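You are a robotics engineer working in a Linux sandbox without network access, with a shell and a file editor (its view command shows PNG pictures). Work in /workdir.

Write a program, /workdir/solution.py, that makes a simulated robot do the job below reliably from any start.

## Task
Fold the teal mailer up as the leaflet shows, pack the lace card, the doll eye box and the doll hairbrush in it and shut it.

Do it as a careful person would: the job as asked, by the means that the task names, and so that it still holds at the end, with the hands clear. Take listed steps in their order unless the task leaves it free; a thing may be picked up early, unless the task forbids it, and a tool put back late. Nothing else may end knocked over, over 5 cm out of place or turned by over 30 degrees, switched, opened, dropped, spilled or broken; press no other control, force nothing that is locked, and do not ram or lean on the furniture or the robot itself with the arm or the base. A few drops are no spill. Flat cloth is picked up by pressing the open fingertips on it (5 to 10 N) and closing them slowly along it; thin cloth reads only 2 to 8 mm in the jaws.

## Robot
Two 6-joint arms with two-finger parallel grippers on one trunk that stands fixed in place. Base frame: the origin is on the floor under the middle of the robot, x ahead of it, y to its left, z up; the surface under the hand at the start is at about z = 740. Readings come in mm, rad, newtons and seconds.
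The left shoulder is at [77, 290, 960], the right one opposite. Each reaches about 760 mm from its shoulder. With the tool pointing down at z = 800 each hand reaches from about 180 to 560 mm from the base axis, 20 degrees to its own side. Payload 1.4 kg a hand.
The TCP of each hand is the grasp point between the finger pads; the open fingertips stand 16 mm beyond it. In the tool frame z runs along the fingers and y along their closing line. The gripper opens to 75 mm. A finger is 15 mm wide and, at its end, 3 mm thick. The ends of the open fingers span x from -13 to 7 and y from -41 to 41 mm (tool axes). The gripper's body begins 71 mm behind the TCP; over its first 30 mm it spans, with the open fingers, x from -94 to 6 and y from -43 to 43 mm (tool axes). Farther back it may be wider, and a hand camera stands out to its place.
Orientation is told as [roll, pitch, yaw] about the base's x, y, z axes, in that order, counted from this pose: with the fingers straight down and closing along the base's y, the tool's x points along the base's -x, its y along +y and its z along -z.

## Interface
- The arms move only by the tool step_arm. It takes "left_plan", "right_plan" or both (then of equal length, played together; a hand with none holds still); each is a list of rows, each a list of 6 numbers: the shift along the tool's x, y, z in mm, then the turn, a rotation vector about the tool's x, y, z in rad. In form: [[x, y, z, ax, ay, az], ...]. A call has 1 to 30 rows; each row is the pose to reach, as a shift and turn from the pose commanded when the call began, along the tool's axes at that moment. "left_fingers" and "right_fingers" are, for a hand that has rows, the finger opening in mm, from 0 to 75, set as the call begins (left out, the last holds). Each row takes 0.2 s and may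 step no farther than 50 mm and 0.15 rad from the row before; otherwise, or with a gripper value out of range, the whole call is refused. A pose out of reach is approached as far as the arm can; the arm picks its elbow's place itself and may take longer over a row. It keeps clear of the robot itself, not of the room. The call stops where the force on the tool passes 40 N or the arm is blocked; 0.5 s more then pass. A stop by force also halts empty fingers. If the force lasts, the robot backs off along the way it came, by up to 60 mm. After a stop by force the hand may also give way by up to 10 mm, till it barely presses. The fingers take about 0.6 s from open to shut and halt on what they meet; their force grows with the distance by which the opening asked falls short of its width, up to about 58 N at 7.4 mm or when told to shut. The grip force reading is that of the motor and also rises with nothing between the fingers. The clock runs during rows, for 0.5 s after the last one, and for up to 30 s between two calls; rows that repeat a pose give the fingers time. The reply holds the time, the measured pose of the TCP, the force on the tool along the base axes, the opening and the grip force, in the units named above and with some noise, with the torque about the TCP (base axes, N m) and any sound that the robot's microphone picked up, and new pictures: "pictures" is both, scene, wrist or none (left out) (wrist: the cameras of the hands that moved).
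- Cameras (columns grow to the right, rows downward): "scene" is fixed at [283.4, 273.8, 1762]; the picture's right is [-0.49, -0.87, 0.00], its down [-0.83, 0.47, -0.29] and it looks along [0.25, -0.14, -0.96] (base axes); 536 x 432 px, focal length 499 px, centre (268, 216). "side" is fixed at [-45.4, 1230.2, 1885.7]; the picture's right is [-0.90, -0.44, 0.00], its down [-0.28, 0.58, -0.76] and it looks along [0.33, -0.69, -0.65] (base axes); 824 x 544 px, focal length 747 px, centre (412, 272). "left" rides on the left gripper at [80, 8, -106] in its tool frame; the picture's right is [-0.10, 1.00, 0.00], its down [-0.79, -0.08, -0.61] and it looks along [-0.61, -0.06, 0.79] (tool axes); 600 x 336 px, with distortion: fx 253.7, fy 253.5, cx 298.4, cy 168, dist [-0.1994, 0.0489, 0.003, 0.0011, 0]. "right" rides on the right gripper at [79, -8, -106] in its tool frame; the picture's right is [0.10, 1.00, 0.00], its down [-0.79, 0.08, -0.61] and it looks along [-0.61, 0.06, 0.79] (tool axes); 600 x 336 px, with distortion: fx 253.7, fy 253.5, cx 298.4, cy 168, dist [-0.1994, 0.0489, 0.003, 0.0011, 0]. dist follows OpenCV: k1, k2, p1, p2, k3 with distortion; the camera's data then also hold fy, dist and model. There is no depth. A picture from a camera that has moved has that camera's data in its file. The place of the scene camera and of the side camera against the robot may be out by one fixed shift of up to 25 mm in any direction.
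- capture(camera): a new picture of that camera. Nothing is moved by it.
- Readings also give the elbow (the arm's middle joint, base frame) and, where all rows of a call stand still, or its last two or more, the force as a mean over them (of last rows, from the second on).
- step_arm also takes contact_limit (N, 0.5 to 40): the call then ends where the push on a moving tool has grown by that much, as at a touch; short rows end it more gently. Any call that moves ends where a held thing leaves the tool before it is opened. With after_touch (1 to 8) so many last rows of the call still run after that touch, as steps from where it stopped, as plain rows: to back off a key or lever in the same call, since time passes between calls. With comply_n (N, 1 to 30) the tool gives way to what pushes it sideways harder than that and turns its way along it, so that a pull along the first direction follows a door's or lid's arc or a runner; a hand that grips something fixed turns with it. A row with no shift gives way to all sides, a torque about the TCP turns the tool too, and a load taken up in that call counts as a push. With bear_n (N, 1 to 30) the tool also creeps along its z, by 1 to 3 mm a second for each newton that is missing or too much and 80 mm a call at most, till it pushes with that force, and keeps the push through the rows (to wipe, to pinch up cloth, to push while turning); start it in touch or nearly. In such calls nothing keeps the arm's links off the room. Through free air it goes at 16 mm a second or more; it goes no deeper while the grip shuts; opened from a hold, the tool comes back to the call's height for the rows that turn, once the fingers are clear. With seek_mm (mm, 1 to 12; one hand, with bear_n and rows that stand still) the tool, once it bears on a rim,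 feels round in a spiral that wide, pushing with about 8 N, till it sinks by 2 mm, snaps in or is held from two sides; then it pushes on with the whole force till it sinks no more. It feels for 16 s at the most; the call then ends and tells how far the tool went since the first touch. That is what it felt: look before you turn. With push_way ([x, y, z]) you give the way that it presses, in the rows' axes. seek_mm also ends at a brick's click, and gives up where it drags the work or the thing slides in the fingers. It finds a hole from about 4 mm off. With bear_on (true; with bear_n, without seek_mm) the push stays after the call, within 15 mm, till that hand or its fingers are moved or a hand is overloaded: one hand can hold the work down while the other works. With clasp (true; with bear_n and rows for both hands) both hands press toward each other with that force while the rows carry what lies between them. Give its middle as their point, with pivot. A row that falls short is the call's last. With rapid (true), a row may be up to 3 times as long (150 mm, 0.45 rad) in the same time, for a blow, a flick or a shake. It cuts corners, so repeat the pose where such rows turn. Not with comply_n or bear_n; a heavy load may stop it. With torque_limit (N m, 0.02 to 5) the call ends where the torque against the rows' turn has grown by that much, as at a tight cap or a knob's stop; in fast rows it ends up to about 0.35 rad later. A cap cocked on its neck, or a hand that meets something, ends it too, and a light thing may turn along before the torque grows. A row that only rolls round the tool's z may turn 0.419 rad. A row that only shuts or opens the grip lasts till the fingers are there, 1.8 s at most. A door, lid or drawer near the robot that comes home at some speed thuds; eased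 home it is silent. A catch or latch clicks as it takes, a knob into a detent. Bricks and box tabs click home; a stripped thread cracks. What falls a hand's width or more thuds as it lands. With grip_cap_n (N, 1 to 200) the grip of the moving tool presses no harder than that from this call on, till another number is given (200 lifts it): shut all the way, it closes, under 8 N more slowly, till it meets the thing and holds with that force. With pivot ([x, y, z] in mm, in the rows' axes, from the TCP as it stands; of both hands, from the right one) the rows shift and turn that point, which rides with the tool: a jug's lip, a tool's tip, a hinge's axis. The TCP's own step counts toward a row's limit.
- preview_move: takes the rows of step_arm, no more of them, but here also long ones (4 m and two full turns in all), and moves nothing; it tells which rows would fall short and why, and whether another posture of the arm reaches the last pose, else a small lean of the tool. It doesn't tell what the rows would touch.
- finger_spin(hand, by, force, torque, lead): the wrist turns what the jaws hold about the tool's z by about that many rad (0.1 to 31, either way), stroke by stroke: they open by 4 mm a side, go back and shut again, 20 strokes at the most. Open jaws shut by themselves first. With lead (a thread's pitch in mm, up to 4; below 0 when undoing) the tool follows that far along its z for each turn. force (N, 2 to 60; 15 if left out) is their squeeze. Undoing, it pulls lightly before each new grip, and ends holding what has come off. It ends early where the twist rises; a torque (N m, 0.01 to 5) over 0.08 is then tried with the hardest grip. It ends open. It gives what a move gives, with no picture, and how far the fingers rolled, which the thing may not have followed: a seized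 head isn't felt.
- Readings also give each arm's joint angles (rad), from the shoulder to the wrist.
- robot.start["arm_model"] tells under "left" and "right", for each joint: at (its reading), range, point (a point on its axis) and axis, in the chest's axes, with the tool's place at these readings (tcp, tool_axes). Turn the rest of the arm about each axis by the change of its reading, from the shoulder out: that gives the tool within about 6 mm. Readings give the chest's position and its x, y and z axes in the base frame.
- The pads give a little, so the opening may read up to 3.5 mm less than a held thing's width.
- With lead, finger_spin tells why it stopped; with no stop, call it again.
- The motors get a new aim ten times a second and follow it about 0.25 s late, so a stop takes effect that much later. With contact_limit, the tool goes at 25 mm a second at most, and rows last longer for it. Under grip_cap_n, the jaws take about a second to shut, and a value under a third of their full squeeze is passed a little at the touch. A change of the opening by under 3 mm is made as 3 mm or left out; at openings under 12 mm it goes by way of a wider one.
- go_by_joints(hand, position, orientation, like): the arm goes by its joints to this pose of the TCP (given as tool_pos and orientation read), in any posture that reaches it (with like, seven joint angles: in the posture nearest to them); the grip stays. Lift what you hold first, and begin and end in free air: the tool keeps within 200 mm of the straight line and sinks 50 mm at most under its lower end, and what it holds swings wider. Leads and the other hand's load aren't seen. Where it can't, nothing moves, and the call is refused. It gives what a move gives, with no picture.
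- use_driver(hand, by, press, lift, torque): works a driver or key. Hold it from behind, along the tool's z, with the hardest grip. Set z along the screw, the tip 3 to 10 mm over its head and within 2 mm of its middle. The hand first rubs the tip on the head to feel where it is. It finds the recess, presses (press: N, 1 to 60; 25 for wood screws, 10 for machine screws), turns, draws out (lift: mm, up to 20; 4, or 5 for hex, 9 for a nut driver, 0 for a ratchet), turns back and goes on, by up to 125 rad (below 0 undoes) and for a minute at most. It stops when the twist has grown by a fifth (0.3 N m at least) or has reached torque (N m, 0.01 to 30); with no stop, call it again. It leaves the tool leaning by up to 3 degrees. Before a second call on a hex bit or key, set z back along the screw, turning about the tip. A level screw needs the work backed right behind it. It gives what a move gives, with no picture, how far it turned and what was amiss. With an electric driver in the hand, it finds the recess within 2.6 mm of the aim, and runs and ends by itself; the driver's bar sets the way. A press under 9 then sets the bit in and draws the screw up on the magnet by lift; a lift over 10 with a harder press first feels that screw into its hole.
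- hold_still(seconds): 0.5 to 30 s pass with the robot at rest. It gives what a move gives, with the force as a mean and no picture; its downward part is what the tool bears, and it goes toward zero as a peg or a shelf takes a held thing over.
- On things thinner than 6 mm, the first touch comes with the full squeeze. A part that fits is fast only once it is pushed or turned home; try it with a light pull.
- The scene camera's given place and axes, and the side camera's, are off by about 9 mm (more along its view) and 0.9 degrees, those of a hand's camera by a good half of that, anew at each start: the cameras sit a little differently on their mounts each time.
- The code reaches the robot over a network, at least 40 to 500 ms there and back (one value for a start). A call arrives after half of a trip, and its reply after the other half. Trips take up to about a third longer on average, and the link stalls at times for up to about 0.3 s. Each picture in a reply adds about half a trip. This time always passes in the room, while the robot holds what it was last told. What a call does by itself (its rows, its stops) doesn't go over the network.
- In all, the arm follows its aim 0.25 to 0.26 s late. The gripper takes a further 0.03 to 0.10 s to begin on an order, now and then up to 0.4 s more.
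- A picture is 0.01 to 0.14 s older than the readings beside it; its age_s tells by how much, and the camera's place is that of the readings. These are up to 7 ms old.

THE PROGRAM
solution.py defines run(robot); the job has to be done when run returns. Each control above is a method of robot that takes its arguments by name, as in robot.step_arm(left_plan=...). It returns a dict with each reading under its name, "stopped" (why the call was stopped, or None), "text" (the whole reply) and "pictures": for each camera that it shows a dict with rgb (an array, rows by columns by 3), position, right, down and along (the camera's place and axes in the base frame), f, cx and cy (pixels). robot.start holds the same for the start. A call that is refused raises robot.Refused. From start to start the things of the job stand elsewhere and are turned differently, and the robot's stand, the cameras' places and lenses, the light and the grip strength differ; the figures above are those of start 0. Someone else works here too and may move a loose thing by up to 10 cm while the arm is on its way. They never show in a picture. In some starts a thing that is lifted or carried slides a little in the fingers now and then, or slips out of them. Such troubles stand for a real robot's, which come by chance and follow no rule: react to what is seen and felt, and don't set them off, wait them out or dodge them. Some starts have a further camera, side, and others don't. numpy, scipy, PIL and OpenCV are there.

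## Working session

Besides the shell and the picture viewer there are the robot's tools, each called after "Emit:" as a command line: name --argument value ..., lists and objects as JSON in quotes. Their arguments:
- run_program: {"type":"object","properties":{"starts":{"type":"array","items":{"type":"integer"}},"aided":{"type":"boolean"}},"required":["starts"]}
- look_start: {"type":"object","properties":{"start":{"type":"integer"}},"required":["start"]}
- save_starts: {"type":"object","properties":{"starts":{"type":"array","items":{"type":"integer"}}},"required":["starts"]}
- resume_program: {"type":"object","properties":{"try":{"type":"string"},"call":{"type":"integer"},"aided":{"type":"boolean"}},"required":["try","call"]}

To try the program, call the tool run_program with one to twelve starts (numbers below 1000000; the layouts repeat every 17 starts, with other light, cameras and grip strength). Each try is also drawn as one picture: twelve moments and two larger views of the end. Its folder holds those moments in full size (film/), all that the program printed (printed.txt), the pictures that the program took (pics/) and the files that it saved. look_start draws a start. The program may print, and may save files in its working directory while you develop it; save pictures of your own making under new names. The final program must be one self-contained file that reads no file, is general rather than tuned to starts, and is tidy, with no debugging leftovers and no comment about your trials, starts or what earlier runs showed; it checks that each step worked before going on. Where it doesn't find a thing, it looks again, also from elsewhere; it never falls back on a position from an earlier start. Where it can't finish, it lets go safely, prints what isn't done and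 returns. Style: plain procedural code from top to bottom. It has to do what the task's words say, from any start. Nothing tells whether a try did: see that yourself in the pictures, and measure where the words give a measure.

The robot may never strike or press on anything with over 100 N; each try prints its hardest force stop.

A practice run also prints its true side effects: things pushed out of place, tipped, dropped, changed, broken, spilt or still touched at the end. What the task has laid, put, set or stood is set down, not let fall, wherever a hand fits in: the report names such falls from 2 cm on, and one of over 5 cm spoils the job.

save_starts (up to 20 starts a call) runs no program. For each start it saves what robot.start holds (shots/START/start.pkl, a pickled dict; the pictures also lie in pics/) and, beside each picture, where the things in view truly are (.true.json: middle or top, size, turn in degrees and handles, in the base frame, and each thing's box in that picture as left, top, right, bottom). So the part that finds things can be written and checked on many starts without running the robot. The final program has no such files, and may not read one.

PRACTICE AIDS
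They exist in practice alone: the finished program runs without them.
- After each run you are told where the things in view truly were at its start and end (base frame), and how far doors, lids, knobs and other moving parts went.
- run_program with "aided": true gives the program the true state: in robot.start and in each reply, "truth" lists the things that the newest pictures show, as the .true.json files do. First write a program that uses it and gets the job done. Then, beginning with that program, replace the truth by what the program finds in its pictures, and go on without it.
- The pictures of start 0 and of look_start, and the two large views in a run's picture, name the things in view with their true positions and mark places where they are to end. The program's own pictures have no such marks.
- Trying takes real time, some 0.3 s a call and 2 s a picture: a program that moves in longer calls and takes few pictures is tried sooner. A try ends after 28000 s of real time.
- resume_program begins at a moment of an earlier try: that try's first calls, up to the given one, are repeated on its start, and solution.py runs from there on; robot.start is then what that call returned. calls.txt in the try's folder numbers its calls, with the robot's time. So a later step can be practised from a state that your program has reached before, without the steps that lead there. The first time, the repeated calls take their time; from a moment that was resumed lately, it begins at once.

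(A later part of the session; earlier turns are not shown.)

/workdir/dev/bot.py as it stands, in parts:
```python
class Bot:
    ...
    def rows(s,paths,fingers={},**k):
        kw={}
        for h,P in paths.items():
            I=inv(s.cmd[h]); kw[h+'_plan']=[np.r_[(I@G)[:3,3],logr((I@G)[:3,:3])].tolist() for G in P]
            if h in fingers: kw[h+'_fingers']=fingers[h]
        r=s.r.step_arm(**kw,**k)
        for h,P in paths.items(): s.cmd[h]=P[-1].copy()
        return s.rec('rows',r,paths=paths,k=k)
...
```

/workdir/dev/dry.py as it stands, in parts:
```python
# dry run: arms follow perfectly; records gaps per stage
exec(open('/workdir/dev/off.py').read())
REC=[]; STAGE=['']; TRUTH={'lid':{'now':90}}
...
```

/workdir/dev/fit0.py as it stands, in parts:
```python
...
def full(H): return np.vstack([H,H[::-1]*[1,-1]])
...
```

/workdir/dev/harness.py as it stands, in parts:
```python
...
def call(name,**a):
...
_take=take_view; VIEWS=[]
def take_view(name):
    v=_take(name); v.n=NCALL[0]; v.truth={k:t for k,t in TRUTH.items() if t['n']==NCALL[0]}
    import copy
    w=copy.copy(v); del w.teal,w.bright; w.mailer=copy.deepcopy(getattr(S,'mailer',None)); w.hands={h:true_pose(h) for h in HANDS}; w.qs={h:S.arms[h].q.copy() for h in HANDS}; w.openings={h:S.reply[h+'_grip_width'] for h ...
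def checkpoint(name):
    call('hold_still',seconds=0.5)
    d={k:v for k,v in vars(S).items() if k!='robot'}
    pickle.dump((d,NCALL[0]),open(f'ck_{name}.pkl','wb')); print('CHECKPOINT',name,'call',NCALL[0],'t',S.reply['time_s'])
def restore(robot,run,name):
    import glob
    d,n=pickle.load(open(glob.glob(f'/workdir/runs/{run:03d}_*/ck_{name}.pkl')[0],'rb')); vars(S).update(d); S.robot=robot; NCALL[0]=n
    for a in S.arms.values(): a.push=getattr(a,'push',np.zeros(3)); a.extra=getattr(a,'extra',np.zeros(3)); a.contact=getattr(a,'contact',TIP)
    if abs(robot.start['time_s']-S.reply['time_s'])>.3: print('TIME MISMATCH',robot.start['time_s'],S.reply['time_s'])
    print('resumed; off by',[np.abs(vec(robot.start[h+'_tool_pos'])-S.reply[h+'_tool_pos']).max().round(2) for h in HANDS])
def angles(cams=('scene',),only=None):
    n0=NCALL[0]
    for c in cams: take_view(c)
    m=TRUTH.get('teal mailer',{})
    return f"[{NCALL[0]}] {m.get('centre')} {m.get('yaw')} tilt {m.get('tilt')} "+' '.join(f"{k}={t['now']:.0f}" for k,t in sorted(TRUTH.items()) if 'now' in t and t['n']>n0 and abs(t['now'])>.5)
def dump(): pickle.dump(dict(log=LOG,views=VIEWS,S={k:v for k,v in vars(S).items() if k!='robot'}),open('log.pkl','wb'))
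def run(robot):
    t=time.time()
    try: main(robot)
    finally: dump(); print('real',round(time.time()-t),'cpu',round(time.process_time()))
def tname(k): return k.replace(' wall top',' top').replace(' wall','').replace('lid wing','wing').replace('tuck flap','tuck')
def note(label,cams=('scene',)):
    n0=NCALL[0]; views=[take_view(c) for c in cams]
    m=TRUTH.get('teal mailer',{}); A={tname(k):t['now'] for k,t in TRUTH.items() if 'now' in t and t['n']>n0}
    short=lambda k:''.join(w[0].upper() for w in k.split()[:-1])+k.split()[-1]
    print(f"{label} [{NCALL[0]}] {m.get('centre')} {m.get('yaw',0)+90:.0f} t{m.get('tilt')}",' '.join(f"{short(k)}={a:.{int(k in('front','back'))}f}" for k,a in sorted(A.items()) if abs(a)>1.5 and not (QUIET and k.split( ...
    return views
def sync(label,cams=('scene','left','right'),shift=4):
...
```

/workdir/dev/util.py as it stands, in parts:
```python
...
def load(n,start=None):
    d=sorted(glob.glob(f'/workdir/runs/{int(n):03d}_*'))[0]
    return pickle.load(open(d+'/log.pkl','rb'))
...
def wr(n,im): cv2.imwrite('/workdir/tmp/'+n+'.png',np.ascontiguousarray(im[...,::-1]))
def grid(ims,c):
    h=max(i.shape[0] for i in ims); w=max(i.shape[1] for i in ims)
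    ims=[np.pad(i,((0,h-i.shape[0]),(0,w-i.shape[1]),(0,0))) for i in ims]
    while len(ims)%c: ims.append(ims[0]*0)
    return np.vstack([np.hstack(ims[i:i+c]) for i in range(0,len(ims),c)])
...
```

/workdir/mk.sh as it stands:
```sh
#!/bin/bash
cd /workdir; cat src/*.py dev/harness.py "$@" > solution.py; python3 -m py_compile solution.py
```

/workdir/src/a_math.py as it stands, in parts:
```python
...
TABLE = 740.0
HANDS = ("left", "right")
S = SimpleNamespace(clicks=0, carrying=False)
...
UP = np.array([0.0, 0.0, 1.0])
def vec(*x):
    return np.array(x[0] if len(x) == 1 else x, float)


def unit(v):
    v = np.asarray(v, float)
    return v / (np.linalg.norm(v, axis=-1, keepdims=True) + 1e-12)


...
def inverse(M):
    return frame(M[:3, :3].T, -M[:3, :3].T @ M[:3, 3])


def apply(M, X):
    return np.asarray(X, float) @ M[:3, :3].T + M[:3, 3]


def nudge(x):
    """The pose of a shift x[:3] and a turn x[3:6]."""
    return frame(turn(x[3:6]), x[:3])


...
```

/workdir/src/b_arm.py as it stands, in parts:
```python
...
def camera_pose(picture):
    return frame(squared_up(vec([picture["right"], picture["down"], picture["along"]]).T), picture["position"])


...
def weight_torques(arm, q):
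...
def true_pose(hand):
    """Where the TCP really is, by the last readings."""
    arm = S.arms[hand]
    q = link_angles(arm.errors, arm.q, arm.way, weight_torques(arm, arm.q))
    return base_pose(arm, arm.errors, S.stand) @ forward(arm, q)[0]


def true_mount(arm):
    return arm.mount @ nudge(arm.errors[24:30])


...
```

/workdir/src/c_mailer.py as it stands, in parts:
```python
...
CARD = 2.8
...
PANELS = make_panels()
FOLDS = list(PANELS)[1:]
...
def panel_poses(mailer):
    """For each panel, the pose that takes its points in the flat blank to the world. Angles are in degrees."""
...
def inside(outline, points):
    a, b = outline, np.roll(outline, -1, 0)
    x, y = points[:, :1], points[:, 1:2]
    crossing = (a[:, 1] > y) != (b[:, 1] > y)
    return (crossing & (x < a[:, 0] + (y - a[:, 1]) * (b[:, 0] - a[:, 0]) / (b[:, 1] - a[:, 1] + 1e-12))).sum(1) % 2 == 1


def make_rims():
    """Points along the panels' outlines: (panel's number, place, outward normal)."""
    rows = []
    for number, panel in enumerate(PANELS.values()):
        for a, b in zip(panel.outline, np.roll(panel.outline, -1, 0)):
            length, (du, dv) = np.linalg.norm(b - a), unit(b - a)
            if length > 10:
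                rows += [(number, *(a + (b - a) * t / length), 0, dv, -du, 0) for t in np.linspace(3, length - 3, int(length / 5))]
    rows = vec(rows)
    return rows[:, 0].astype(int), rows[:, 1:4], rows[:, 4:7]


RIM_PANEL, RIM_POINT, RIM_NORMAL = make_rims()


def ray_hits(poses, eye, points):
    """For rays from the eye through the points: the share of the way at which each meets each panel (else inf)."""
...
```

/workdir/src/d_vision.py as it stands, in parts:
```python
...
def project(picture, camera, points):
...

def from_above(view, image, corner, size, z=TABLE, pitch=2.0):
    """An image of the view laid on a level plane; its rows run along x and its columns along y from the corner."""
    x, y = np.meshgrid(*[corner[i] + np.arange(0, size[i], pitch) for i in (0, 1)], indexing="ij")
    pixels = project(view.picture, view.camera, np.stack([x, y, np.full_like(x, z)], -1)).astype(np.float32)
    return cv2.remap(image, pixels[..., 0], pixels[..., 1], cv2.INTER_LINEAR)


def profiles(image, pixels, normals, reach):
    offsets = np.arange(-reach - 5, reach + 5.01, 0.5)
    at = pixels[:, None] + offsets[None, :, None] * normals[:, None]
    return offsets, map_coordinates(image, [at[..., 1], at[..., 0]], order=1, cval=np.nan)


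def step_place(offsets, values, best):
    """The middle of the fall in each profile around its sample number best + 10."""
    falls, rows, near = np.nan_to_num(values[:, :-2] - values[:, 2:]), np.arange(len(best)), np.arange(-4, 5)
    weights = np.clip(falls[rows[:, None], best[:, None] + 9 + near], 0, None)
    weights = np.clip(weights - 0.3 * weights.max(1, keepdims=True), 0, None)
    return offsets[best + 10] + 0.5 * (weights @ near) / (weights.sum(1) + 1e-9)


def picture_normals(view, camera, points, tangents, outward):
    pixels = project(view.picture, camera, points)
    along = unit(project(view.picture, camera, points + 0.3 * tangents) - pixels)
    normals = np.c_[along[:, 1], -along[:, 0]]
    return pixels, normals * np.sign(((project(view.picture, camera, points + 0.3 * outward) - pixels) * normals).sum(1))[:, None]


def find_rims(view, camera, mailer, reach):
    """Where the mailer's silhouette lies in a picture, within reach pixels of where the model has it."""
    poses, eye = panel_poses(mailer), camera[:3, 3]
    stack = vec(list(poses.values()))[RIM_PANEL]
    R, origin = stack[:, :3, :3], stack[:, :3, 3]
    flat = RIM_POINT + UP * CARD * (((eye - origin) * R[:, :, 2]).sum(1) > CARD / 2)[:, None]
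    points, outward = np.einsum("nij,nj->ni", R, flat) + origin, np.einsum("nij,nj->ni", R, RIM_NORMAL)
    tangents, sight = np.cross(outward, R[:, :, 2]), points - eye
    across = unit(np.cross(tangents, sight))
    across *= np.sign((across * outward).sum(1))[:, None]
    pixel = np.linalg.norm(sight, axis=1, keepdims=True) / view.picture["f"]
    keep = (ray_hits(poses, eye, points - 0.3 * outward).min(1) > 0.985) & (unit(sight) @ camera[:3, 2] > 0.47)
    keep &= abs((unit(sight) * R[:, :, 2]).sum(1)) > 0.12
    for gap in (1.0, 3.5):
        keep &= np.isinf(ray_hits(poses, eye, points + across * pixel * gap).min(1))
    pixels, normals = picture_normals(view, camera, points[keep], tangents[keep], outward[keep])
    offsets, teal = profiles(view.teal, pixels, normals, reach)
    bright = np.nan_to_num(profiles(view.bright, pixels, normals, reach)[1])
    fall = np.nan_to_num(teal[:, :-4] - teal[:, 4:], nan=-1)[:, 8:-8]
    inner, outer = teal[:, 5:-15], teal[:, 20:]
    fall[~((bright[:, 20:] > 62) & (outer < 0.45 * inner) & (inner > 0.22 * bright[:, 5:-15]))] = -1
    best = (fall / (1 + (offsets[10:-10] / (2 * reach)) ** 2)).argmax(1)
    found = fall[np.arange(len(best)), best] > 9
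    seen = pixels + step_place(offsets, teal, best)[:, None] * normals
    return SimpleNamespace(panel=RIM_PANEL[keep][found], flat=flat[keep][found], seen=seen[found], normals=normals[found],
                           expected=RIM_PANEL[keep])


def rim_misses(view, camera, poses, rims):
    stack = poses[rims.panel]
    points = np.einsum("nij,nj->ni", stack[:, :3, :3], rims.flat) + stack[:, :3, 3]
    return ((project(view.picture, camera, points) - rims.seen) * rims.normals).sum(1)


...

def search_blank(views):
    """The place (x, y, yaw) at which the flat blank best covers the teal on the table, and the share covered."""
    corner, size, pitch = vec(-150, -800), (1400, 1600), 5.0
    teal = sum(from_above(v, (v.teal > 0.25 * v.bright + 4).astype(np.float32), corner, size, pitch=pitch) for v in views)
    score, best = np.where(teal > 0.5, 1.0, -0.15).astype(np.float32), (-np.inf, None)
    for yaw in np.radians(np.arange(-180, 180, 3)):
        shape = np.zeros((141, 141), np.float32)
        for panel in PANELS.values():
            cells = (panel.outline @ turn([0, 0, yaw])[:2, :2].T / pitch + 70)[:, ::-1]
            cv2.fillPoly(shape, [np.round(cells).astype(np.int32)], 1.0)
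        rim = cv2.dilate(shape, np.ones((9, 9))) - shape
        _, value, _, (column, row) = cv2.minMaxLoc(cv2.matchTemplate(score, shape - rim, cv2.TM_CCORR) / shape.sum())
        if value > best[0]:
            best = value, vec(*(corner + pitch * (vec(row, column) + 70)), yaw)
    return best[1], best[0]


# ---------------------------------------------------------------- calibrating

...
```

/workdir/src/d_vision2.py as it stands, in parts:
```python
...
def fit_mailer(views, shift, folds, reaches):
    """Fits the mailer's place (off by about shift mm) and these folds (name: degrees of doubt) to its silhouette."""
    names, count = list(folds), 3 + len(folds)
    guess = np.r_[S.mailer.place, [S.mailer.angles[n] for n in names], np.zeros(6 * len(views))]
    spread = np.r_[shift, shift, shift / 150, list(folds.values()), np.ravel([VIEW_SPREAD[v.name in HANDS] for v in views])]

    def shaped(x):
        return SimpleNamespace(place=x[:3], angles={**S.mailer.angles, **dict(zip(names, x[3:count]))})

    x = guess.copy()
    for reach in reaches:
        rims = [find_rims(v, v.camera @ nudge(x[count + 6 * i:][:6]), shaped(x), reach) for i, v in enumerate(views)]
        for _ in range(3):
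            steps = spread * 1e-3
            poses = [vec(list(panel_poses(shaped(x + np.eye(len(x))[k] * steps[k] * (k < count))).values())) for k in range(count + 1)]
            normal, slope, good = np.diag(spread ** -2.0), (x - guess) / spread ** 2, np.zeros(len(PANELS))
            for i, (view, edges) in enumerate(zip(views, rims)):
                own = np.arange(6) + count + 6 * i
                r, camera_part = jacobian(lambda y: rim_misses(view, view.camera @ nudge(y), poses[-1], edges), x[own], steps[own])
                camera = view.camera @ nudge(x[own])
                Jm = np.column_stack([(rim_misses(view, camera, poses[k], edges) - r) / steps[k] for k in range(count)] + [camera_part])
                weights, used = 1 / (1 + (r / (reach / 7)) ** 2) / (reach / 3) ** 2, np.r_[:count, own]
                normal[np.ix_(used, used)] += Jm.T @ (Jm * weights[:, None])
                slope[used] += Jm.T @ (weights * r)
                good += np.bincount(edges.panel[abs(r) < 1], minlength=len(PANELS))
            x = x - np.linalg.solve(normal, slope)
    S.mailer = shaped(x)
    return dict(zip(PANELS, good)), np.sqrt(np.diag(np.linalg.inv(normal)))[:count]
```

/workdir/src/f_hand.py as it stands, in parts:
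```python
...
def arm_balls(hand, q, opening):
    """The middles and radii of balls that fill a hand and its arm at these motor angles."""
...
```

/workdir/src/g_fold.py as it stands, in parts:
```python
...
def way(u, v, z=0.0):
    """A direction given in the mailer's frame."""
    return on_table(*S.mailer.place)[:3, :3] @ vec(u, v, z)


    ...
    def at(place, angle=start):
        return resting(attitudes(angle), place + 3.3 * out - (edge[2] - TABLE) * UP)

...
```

View /workdir/tmp/a.png

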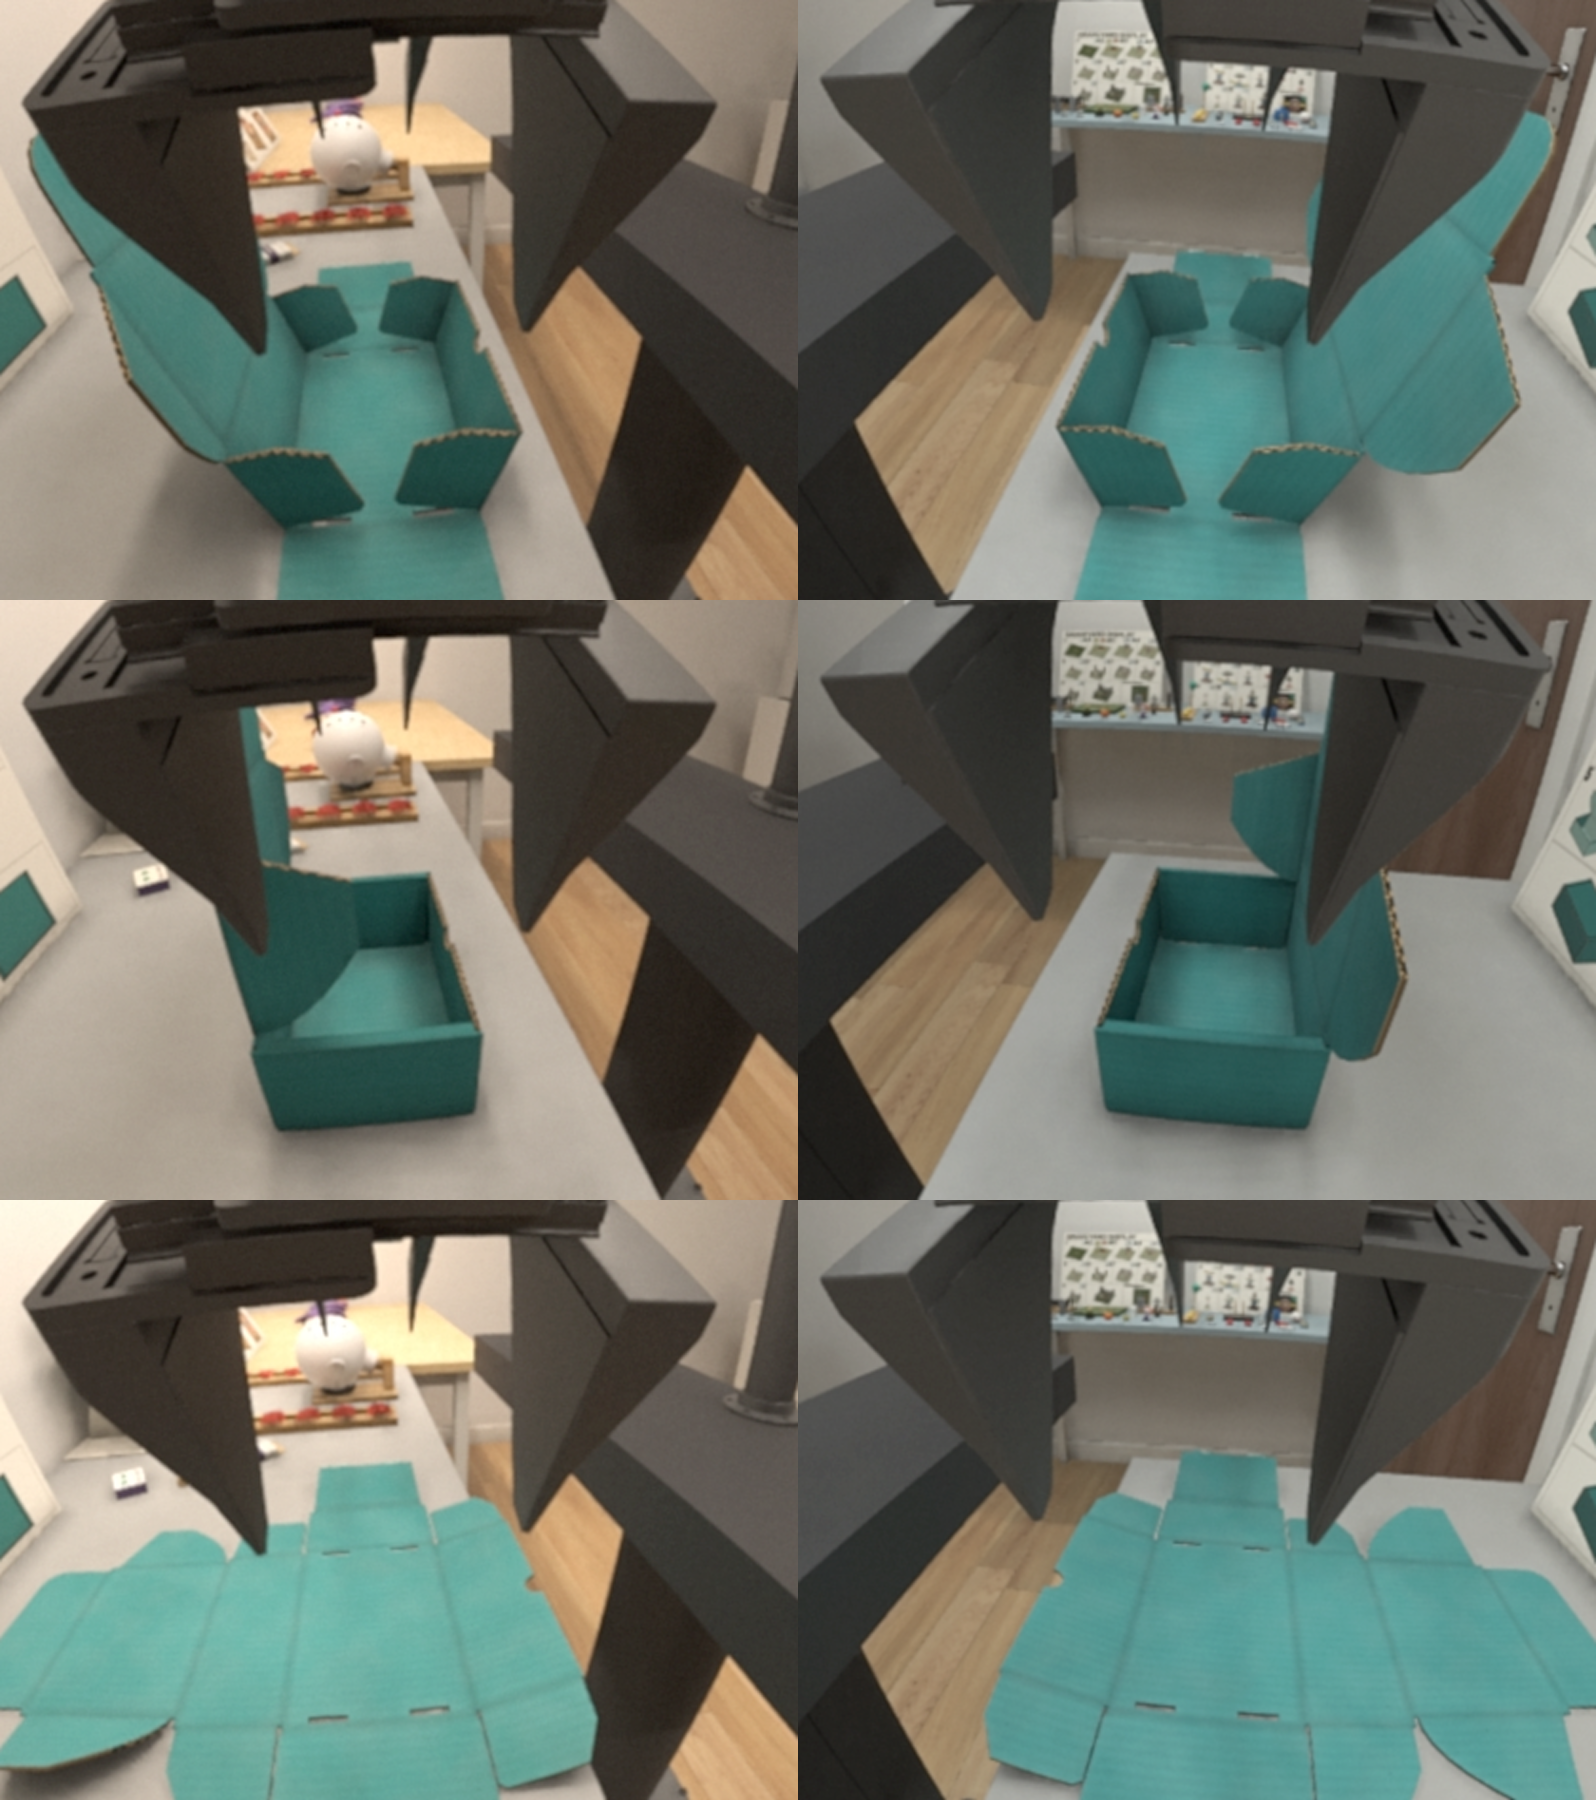

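```bash
cd /workdir && python3 - <<'E'
s=open('src/c_mailer.py').read()
s=s.replace('''    """Points along the panels' outlines: (panel's number, place, outward normal)."""''','''    """Points along the panels' outlines: (panel's number, place, outward normal, whether the card is cut there)."""''')
s=s.replace('''    return rows[:, 0].astype(int), rows[:, 1:4], rows[:, 4:7]


RIM_PANEL, RIM_POINT, RIM_NORMAL = make_rims()
''','''    joined = sum(inside(panel.outline, rows[:, 1:3] + 0.3 * rows[:, 4:6]) for panel in PANELS.values())
    return rows[:, 0].astype(int), rows[:, 1:4], rows[:, 4:7], joined == 0


RIM_PANEL, RIM_POINT, RIM_NORMAL, RIM_CUT = make_rims()


def carried_by(name):
    """A panel and all that hang on it."""
    return [name] + [n for child in FOLDS if PANELS[child].parent == name for n in carried_by(child)]


def refolded(angles, mailer=None):
    mailer = mailer or S.mailer
    return SimpleNamespace(place=mailer.place, angles={**mailer.angles, **angles})
''')
open('src/c_mailer.py','w').write(s)

s=open('src/d_vision.py').read()
a=s.index('def take_view'); b=s.index('def from_above')
s=s[:a]+'''def take_view(name):
    """A new picture, with what is known of its camera's place and of where the arms hide things."""
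    view = SimpleNamespace(name=name, picture=call("capture", camera=name)["pictures"][name])
    if name in HANDS:
        arm = S.arms[name]
        view.q, view.way, view.opening = arm.q.copy(), arm.way.copy(), S.reply[name + "_grip_width"]
        view.torques = weight_torques(arm, arm.q)
        view.camera = true_pose(name) @ true_mount(arm)
    else:
        view.camera = S.fixed_cameras.setdefault(name, camera_pose(view.picture))
    return develop(view, [arm_balls(hand, arm.q, S.reply[hand + "_grip_width"]) for hand, arm in S.arms.items()])


def develop(view, arms):
    rgb = view.picture["rgb"].astype(np.float32)
    view.teal, view.bright = (rgb[..., 1] + rgb[..., 2]) / 2 - rgb[..., 0], rgb[..., 1]
    view.tint, view.free = view.teal / (view.bright + 12), np.ones(rgb.shape[:2], np.float32)
    for middles, radii in arms:
        local = apply(inverse(view.camera), middles)
        seen = (unit(local)[:, 2] > 0.47) & (local[:, 2] > radii + 20)
        sizes = view.picture["f"] * (radii[seen] + (3.5 if view.name in HANDS else 12)) / local[seen, 2]
        for pixel, size in zip(project(view.picture, view.camera, middles[seen]), sizes):
            cv2.circle(view.free, pixel.round().astype(int).tolist(), int(size), 0, -1)
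    return view


def sample(image, pixels, outside=0.0):
    return map_coordinates(image, [pixels[..., 1], pixels[..., 0]], order=1, cval=outside)


'''+s[b:]
s=s.replace('''    at = pixels[:, None] + offsets[None, :, None] * normals[:, None]
    return offsets, map_coordinates(image, [at[..., 1], at[..., 0]], order=1, cval=np.nan)''','''    return offsets, sample(image, pixels[:, None] + offsets[None, :, None] * normals[:, None], np.nan)''')
a=s.index('def find_rims'); b=s.index('def rim_misses')
s=s[:a]+'''def find_rims(view, camera, mailer, reach, among=True):
    """Where the mailer's silhouette and cut edges lie in a picture, within reach pixels of where the model has them."""
    poses, eye, chosen = panel_poses(mailer), camera[:3, 3], np.flatnonzero(np.ones(len(RIM_PANEL), bool) & among)
    stack = vec(list(poses.values()))[RIM_PANEL[chosen]]
    R, origin = stack[:, :3, :3], stack[:, :3, 3]
    flat = RIM_POINT[chosen] + UP * CARD * (((eye - origin) * R[:, :, 2]).sum(1) > CARD / 2)[:, None]
    points, outward = np.einsum("nij,nj->ni", R, flat) + origin, np.einsum("nij,nj->ni", R, RIM_NORMAL[chosen])
    tangents, sight = np.cross(outward, R[:, :, 2]), points - eye
    across = unit(np.cross(tangents, sight))
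    across *= np.sign((across * outward).sum(1))[:, None]
    pixel = np.linalg.norm(sight, axis=1, keepdims=True) / view.picture["f"]
    pixels, normals = picture_normals(view, camera, points, tangents, outward)
    shares = ray_hits(poses, eye, np.vstack([points - 0.3 * outward, points + across * pixel, points + 3.5 * across * pixel]))
    nearest = shares.min(1).reshape(3, -1)
    keep = (nearest[0] > 0.985) & (unit(sight) @ camera[:3, 2] > 0.47) & (sample(view.free, pixels + 2 * normals) > 0.9)
    outline = np.isinf(nearest[1:]).all(0) & (abs((unit(sight) * R[:, :, 2]).sum(1)) > 0.12)
    cut = RIM_CUT[chosen] & (CARD * abs((across * R[:, :, 2]).sum(1)) > 1.1 * pixel[:, 0]) & ((sight * outward).sum(1) < 0)
    keep &= outline | (cut & (nearest[2] > 1.03))
    pixels, normals, outline = pixels[keep], normals[keep], outline[keep, None]
    offsets, teal = profiles(view.teal, pixels, normals, reach)
    tint, bright = [np.nan_to_num(profiles(image, pixels, normals, reach)[1]) for image in (view.tint, view.bright)]
    fall = np.nan_to_num(teal[:, :-4] - teal[:, 4:], nan=-1)[:, 8:-8]
    inner, near, far = tint[:, 5:-15], tint[:, 12:-8], tint[:, 20:]
    fall[~np.where(outline, (bright[:, 20:] > 45) & (far < 0.45 * inner), near < 0.72 * inner) | (inner < 0.19)] = -1
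    best = (fall / (1 + (offsets[10:-10] / (2 * reach)) ** 2)).argmax(1)
    found = fall[np.arange(len(best)), best] > np.where(outline[:, 0], 8, 6)
    seen, panels = pixels + step_place(offsets, teal, best)[:, None] * normals, RIM_PANEL[chosen][keep]
    return SimpleNamespace(panel=panels[found], flat=flat[keep][found], seen=seen[found], normals=normals[found], expected=panels,
                           trust=np.where(outline[found, 0], 1, 0.4))


'''+s[b:]
a=s.index('def search_blank'); b=s.index('# ---------------------------------------------------------------- calibrating')
s=s[:a]+'''def search_mailer(view, yaws):
    """The place (x, y, yaw) at which the mailer, folded as it is, best covers the teal in a view, and the share covered."""
    corner, size, pitch, eye = vec(-250, -900), (1500, 1800), 5.0, view.camera[:3, 3]
    score = from_above(view, np.where(view.tint > 0.25, 1, -0.15).astype(np.float32) * view.free, corner, size, pitch=pitch)
    best = -np.inf, None
    for yaw in yaws:
        shape, place = np.zeros((161, 161), np.float32), S.mailer.place[:2]
        for name, pose in panel_poses(SimpleNamespace(place=(*place, yaw), angles=S.mailer.angles)).items():
            rays = apply(pose, np.pad(PANELS[name].outline, ((0, 0), (0, 1)))) - eye
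            cells = ((eye + rays * (TABLE - eye[2]) / rays[:, 2:])[:, :2] - place) / pitch + 80
            cv2.fillPoly(shape, [np.round(cells[:, ::-1]).astype(np.int32)], 1.0)
        rim = cv2.dilate(shape, np.ones((9, 9))) - shape
        _, value, _, (column, row) = cv2.minMaxLoc(cv2.matchTemplate(score, shape - rim, cv2.TM_CCORR) / shape.sum())
        if value > best[0]:
            best = value, vec(*(corner + pitch * (vec(row, column) + 80)), yaw)
    return best[1], best[0]


'''+s[b:]
open('src/d_vision.py','w').write(s.rstrip()+'\n\n\n')

s=open('src/d_vision2.py').read()
s=s.replace('''weights, used = 1 / (1 + (r / (reach / 7)) ** 2) / (reach / 3) ** 2, np.r_[:count, own]''','''weights, used = edges.trust / (1 + (r / (reach / 7)) ** 2) / (reach / 3) ** 2, np.r_[:count, own]''')
s=s.replace('''            normal, slope, good = np.diag(spread ** -2.0), (x - guess) / spread ** 2, np.zeros(len(PANELS))''','''            normal, slope = np.diag(spread ** -2.0), (x - guess) / spread ** 2''')
s=s.replace('''                good += np.bincount(edges.panel[abs(r) < 1], minlength=len(PANELS))\n''','')
s=s.replace('''    return dict(zip(PANELS, good)), np.sqrt(np.diag(np.linalg.inv(normal)))[:count]
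''','''    return [view.camera @ nudge(x[count + 6 * i:][:6]) for i, view in enumerate(views)]


def rim_counts(views, cameras, mailer, names, reach=1.5):
    """For each panel, how many of its rim points are seen where the model has them, and how many should be."""
    among = np.isin(RIM_PANEL, [list(PANELS).index(name) for name in names])
    rims = [find_rims(view, camera, mailer, reach, among) for view, camera in zip(views, cameras)]
    return [sum(np.bincount(getattr(r, part), minlength=len(PANELS)) for r in rims) for part in ("panel", "expected")]


def scan_fold(views, cameras, name):
    """Sets a fold to the angle, of all that it may have, that the pictures bear out best."""
    now, own = S.mailer.angles[name], np.arange(len(PANELS)) == list(PANELS).index(name)

    def support(angle):
        found, expected = rim_counts(views, cameras, refolded({name: angle}), carried_by(name), 2.5)
        return np.where(own, 1, 0.5) @ (found - 0.4 * expected) - 0.03 * abs(angle - now)

    S.mailer.angles[name] = max(np.r_[now, np.arange(0, 126, 3 if name in ("back", "lid") else 5)], key=support)


def read_mailer(views, changed, shift=10):
    """Finds the mailer's place and folds in pictures, where some may have changed by much. Tells the share that fits."""
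    folds = {name: 10 if name in changed else 2.5 if angle > 3 else 0.4 for name, angle in S.mailer.angles.items()}
    cameras = fit_mailer(views, shift, folds, (22, 14, 8, 4))
    for name in FOLDS:
        if name in changed:
            scan_fold(views, cameras, name)
    cameras = fit_mailer(views, 3, {name: min(doubt, 4) for name, doubt in folds.items()}, (5, 3, 3))
    found, expected = rim_counts(views, cameras, S.mailer, PANELS)
    return found.sum() / max(expected.sum(), 80)


''')
open('src/d_vision2.py','w').write(s)
s=open('dev/harness.py').read()
s=s.replace("del w.teal,w.bright;","del w.teal,w.bright,w.tint,w.free;")
open('dev/harness.py','w').write(s)
s=open('dev/off.py').read()
s+='''
def dev_view(v):
    v=copy.copy(v); return develop(v,[arm_balls(h,v.qs[h],v.openings[h]) for h in HANDS])
def tname(k): return k.replace(' wall top',' top').replace(' wall','').replace('lid wing','wing').replace('tuck flap','tuck')
def overlay(v,cam=None,mailer=None,s=2,reach=1.5):
    cam=v.camera if cam is None else cam; mailer=mailer or S.mailer
    im=(255*(v.picture['rgb']/255)**.8*(.7+.3*v.free[...,None])).astype(np.uint8); im=cv2.resize(im,None,fx=s,fy=s,interpolation=cv2.INTER_CUBIC)
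    for nm,P in panel_poses(mailer).items():
        o=PANELS[nm].outline; Q=np.vstack([np.linspace(a,b,8) for a,b in zip(o,np.roll(o,-1,0))]); Q=apply(P,np.c_[Q,np.full(len(Q),CARD/2)])
        if (unit(Q-cam[:3,3])@cam[:3,2]).min()>.4: cv2.polylines(im,[np.round((project(v.picture,cam,Q)+.5)*s-.5).astype(np.int32)],True,(255,0,255),1)
    r=find_rims(v,cam,mailer,reach)
    for p,t in zip(r.seen,r.trust): cv2.circle(im,np.round((p+.5)*s-.5).astype(int).tolist(),1,(255,255,0) if t==1 else (255,0,0),-1)
    return im[::-1,::-1] if v.name in HANDS else im
'''
open('dev/off.py','w').write(s)
E
cat > tmp/t.py <<'E'
exec(open('/workdir/dev/off.py').read())
rnd=np.random.default_rng(0); ims=[]
short=lambda k:''.join(w[0].upper() for w in k.split()[:-1])+k.split()[-1]
for run in (32,34,48,55,56):
    L=load(run); vars(S).update(L['S']); V=L['views']
    for i in [i for i in range(2,len(V)) if V[i].name=='right' and V[i-1].name=='left']:
        views=[dev_view(v) for v in V[i-1:i+1]]; T={}
        for v in V[:i+1]: T.update(v.truth)
        ang={**V[i].mailer.angles,**{tname(k):t['now'] for k,t in T.items() if 'now' in t}}; m=T['teal mailer']
        place=vec(m['centre'][0]-2.5,m['centre'][1]+4,np.radians(m['yaw']+90))
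        changed=[k for k in FOLDS if abs(ang[k]-V[max(i-25,0)].mailer.angles[k])>8 and 'top' not in k]
        S.mailer=SimpleNamespace(place=place+rnd.normal(size=3)*[8,8,.04],angles={k:a+rnd.normal()*(20 if k in changed else 2*(a>3)) for k,a in ang.items()})
        t=time.time(); q=read_mailer(views,changed)
        print(run,V[i].n,'q %.2f t %.1f'%(q,time.time()-t),(S.mailer.place-place)*[1,1,57],' '.join('%s%s %d/%d'%('*'*(k in changed),short(k),S.mailer.angles[k],ang[k]) for k in FOLDS if abs(S.mailer.angles[k]-ang[k])>3 or k in changed))
        if (run,V[i].n) in((34,387),(55,603)): ims+=[overlay(v)[:,150:1050] for v in views]
wr('a',grid(ims,2))
E
python3 tmp/t.py
```

```text
32 157 q 0.96 t 0.8 [-1.1 -0.4 -0.1] *front 16/16 *Lwing 28/58 *Linner 22/22 *Rinner 15/15
32 229 q 0.94 t 1.3 [-1.6 -0.4  0.5] *front 16/16 *back 81/146 *Lwing 27/27 *Linner 22/22 *Rinner 15/15
32 241 q 0.91 t 1.3 [-1.6 -1.  -0.3] *front 16/16 *back 78/146 *Lwing 27/27 *Linner 22/22 *Rinner 16/15
32 282 q 0.95 t 0.9 [-1.9  0.1  0.4] *front 80/143 *back 77/77
34 334 q 0.96 t 1.0 [-1.2 -0.7  0.1] *back 69/69 *RFear 84/85 *RBear 84/85
34 387 q 0.96 t 0.7 [-1.3 -0.2  0.1] *LFear 90/90 *LBear 85/86 *RFear 84/85 *RBear 84/85
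48 545 q 0.93 t 0.4 [-1.5 -1.3 -0.2] *Rinner 93/86
55 603 q 0.97 t 0.4 [-1.5 -0.3 -0.3] *Lwing 94/93 RFear 85/89
55 803 q 0.97 t 0.7 [-1.4 -0.2 -0.2] *lid 77/77 *tuck 126/99 LFear 83/89 Linner 106/102
56 780 q 0.98 t 0.8 [-1.2 -0.1  0.1] *lid 86/91 *tuck 126/88 LFear 84/89
```

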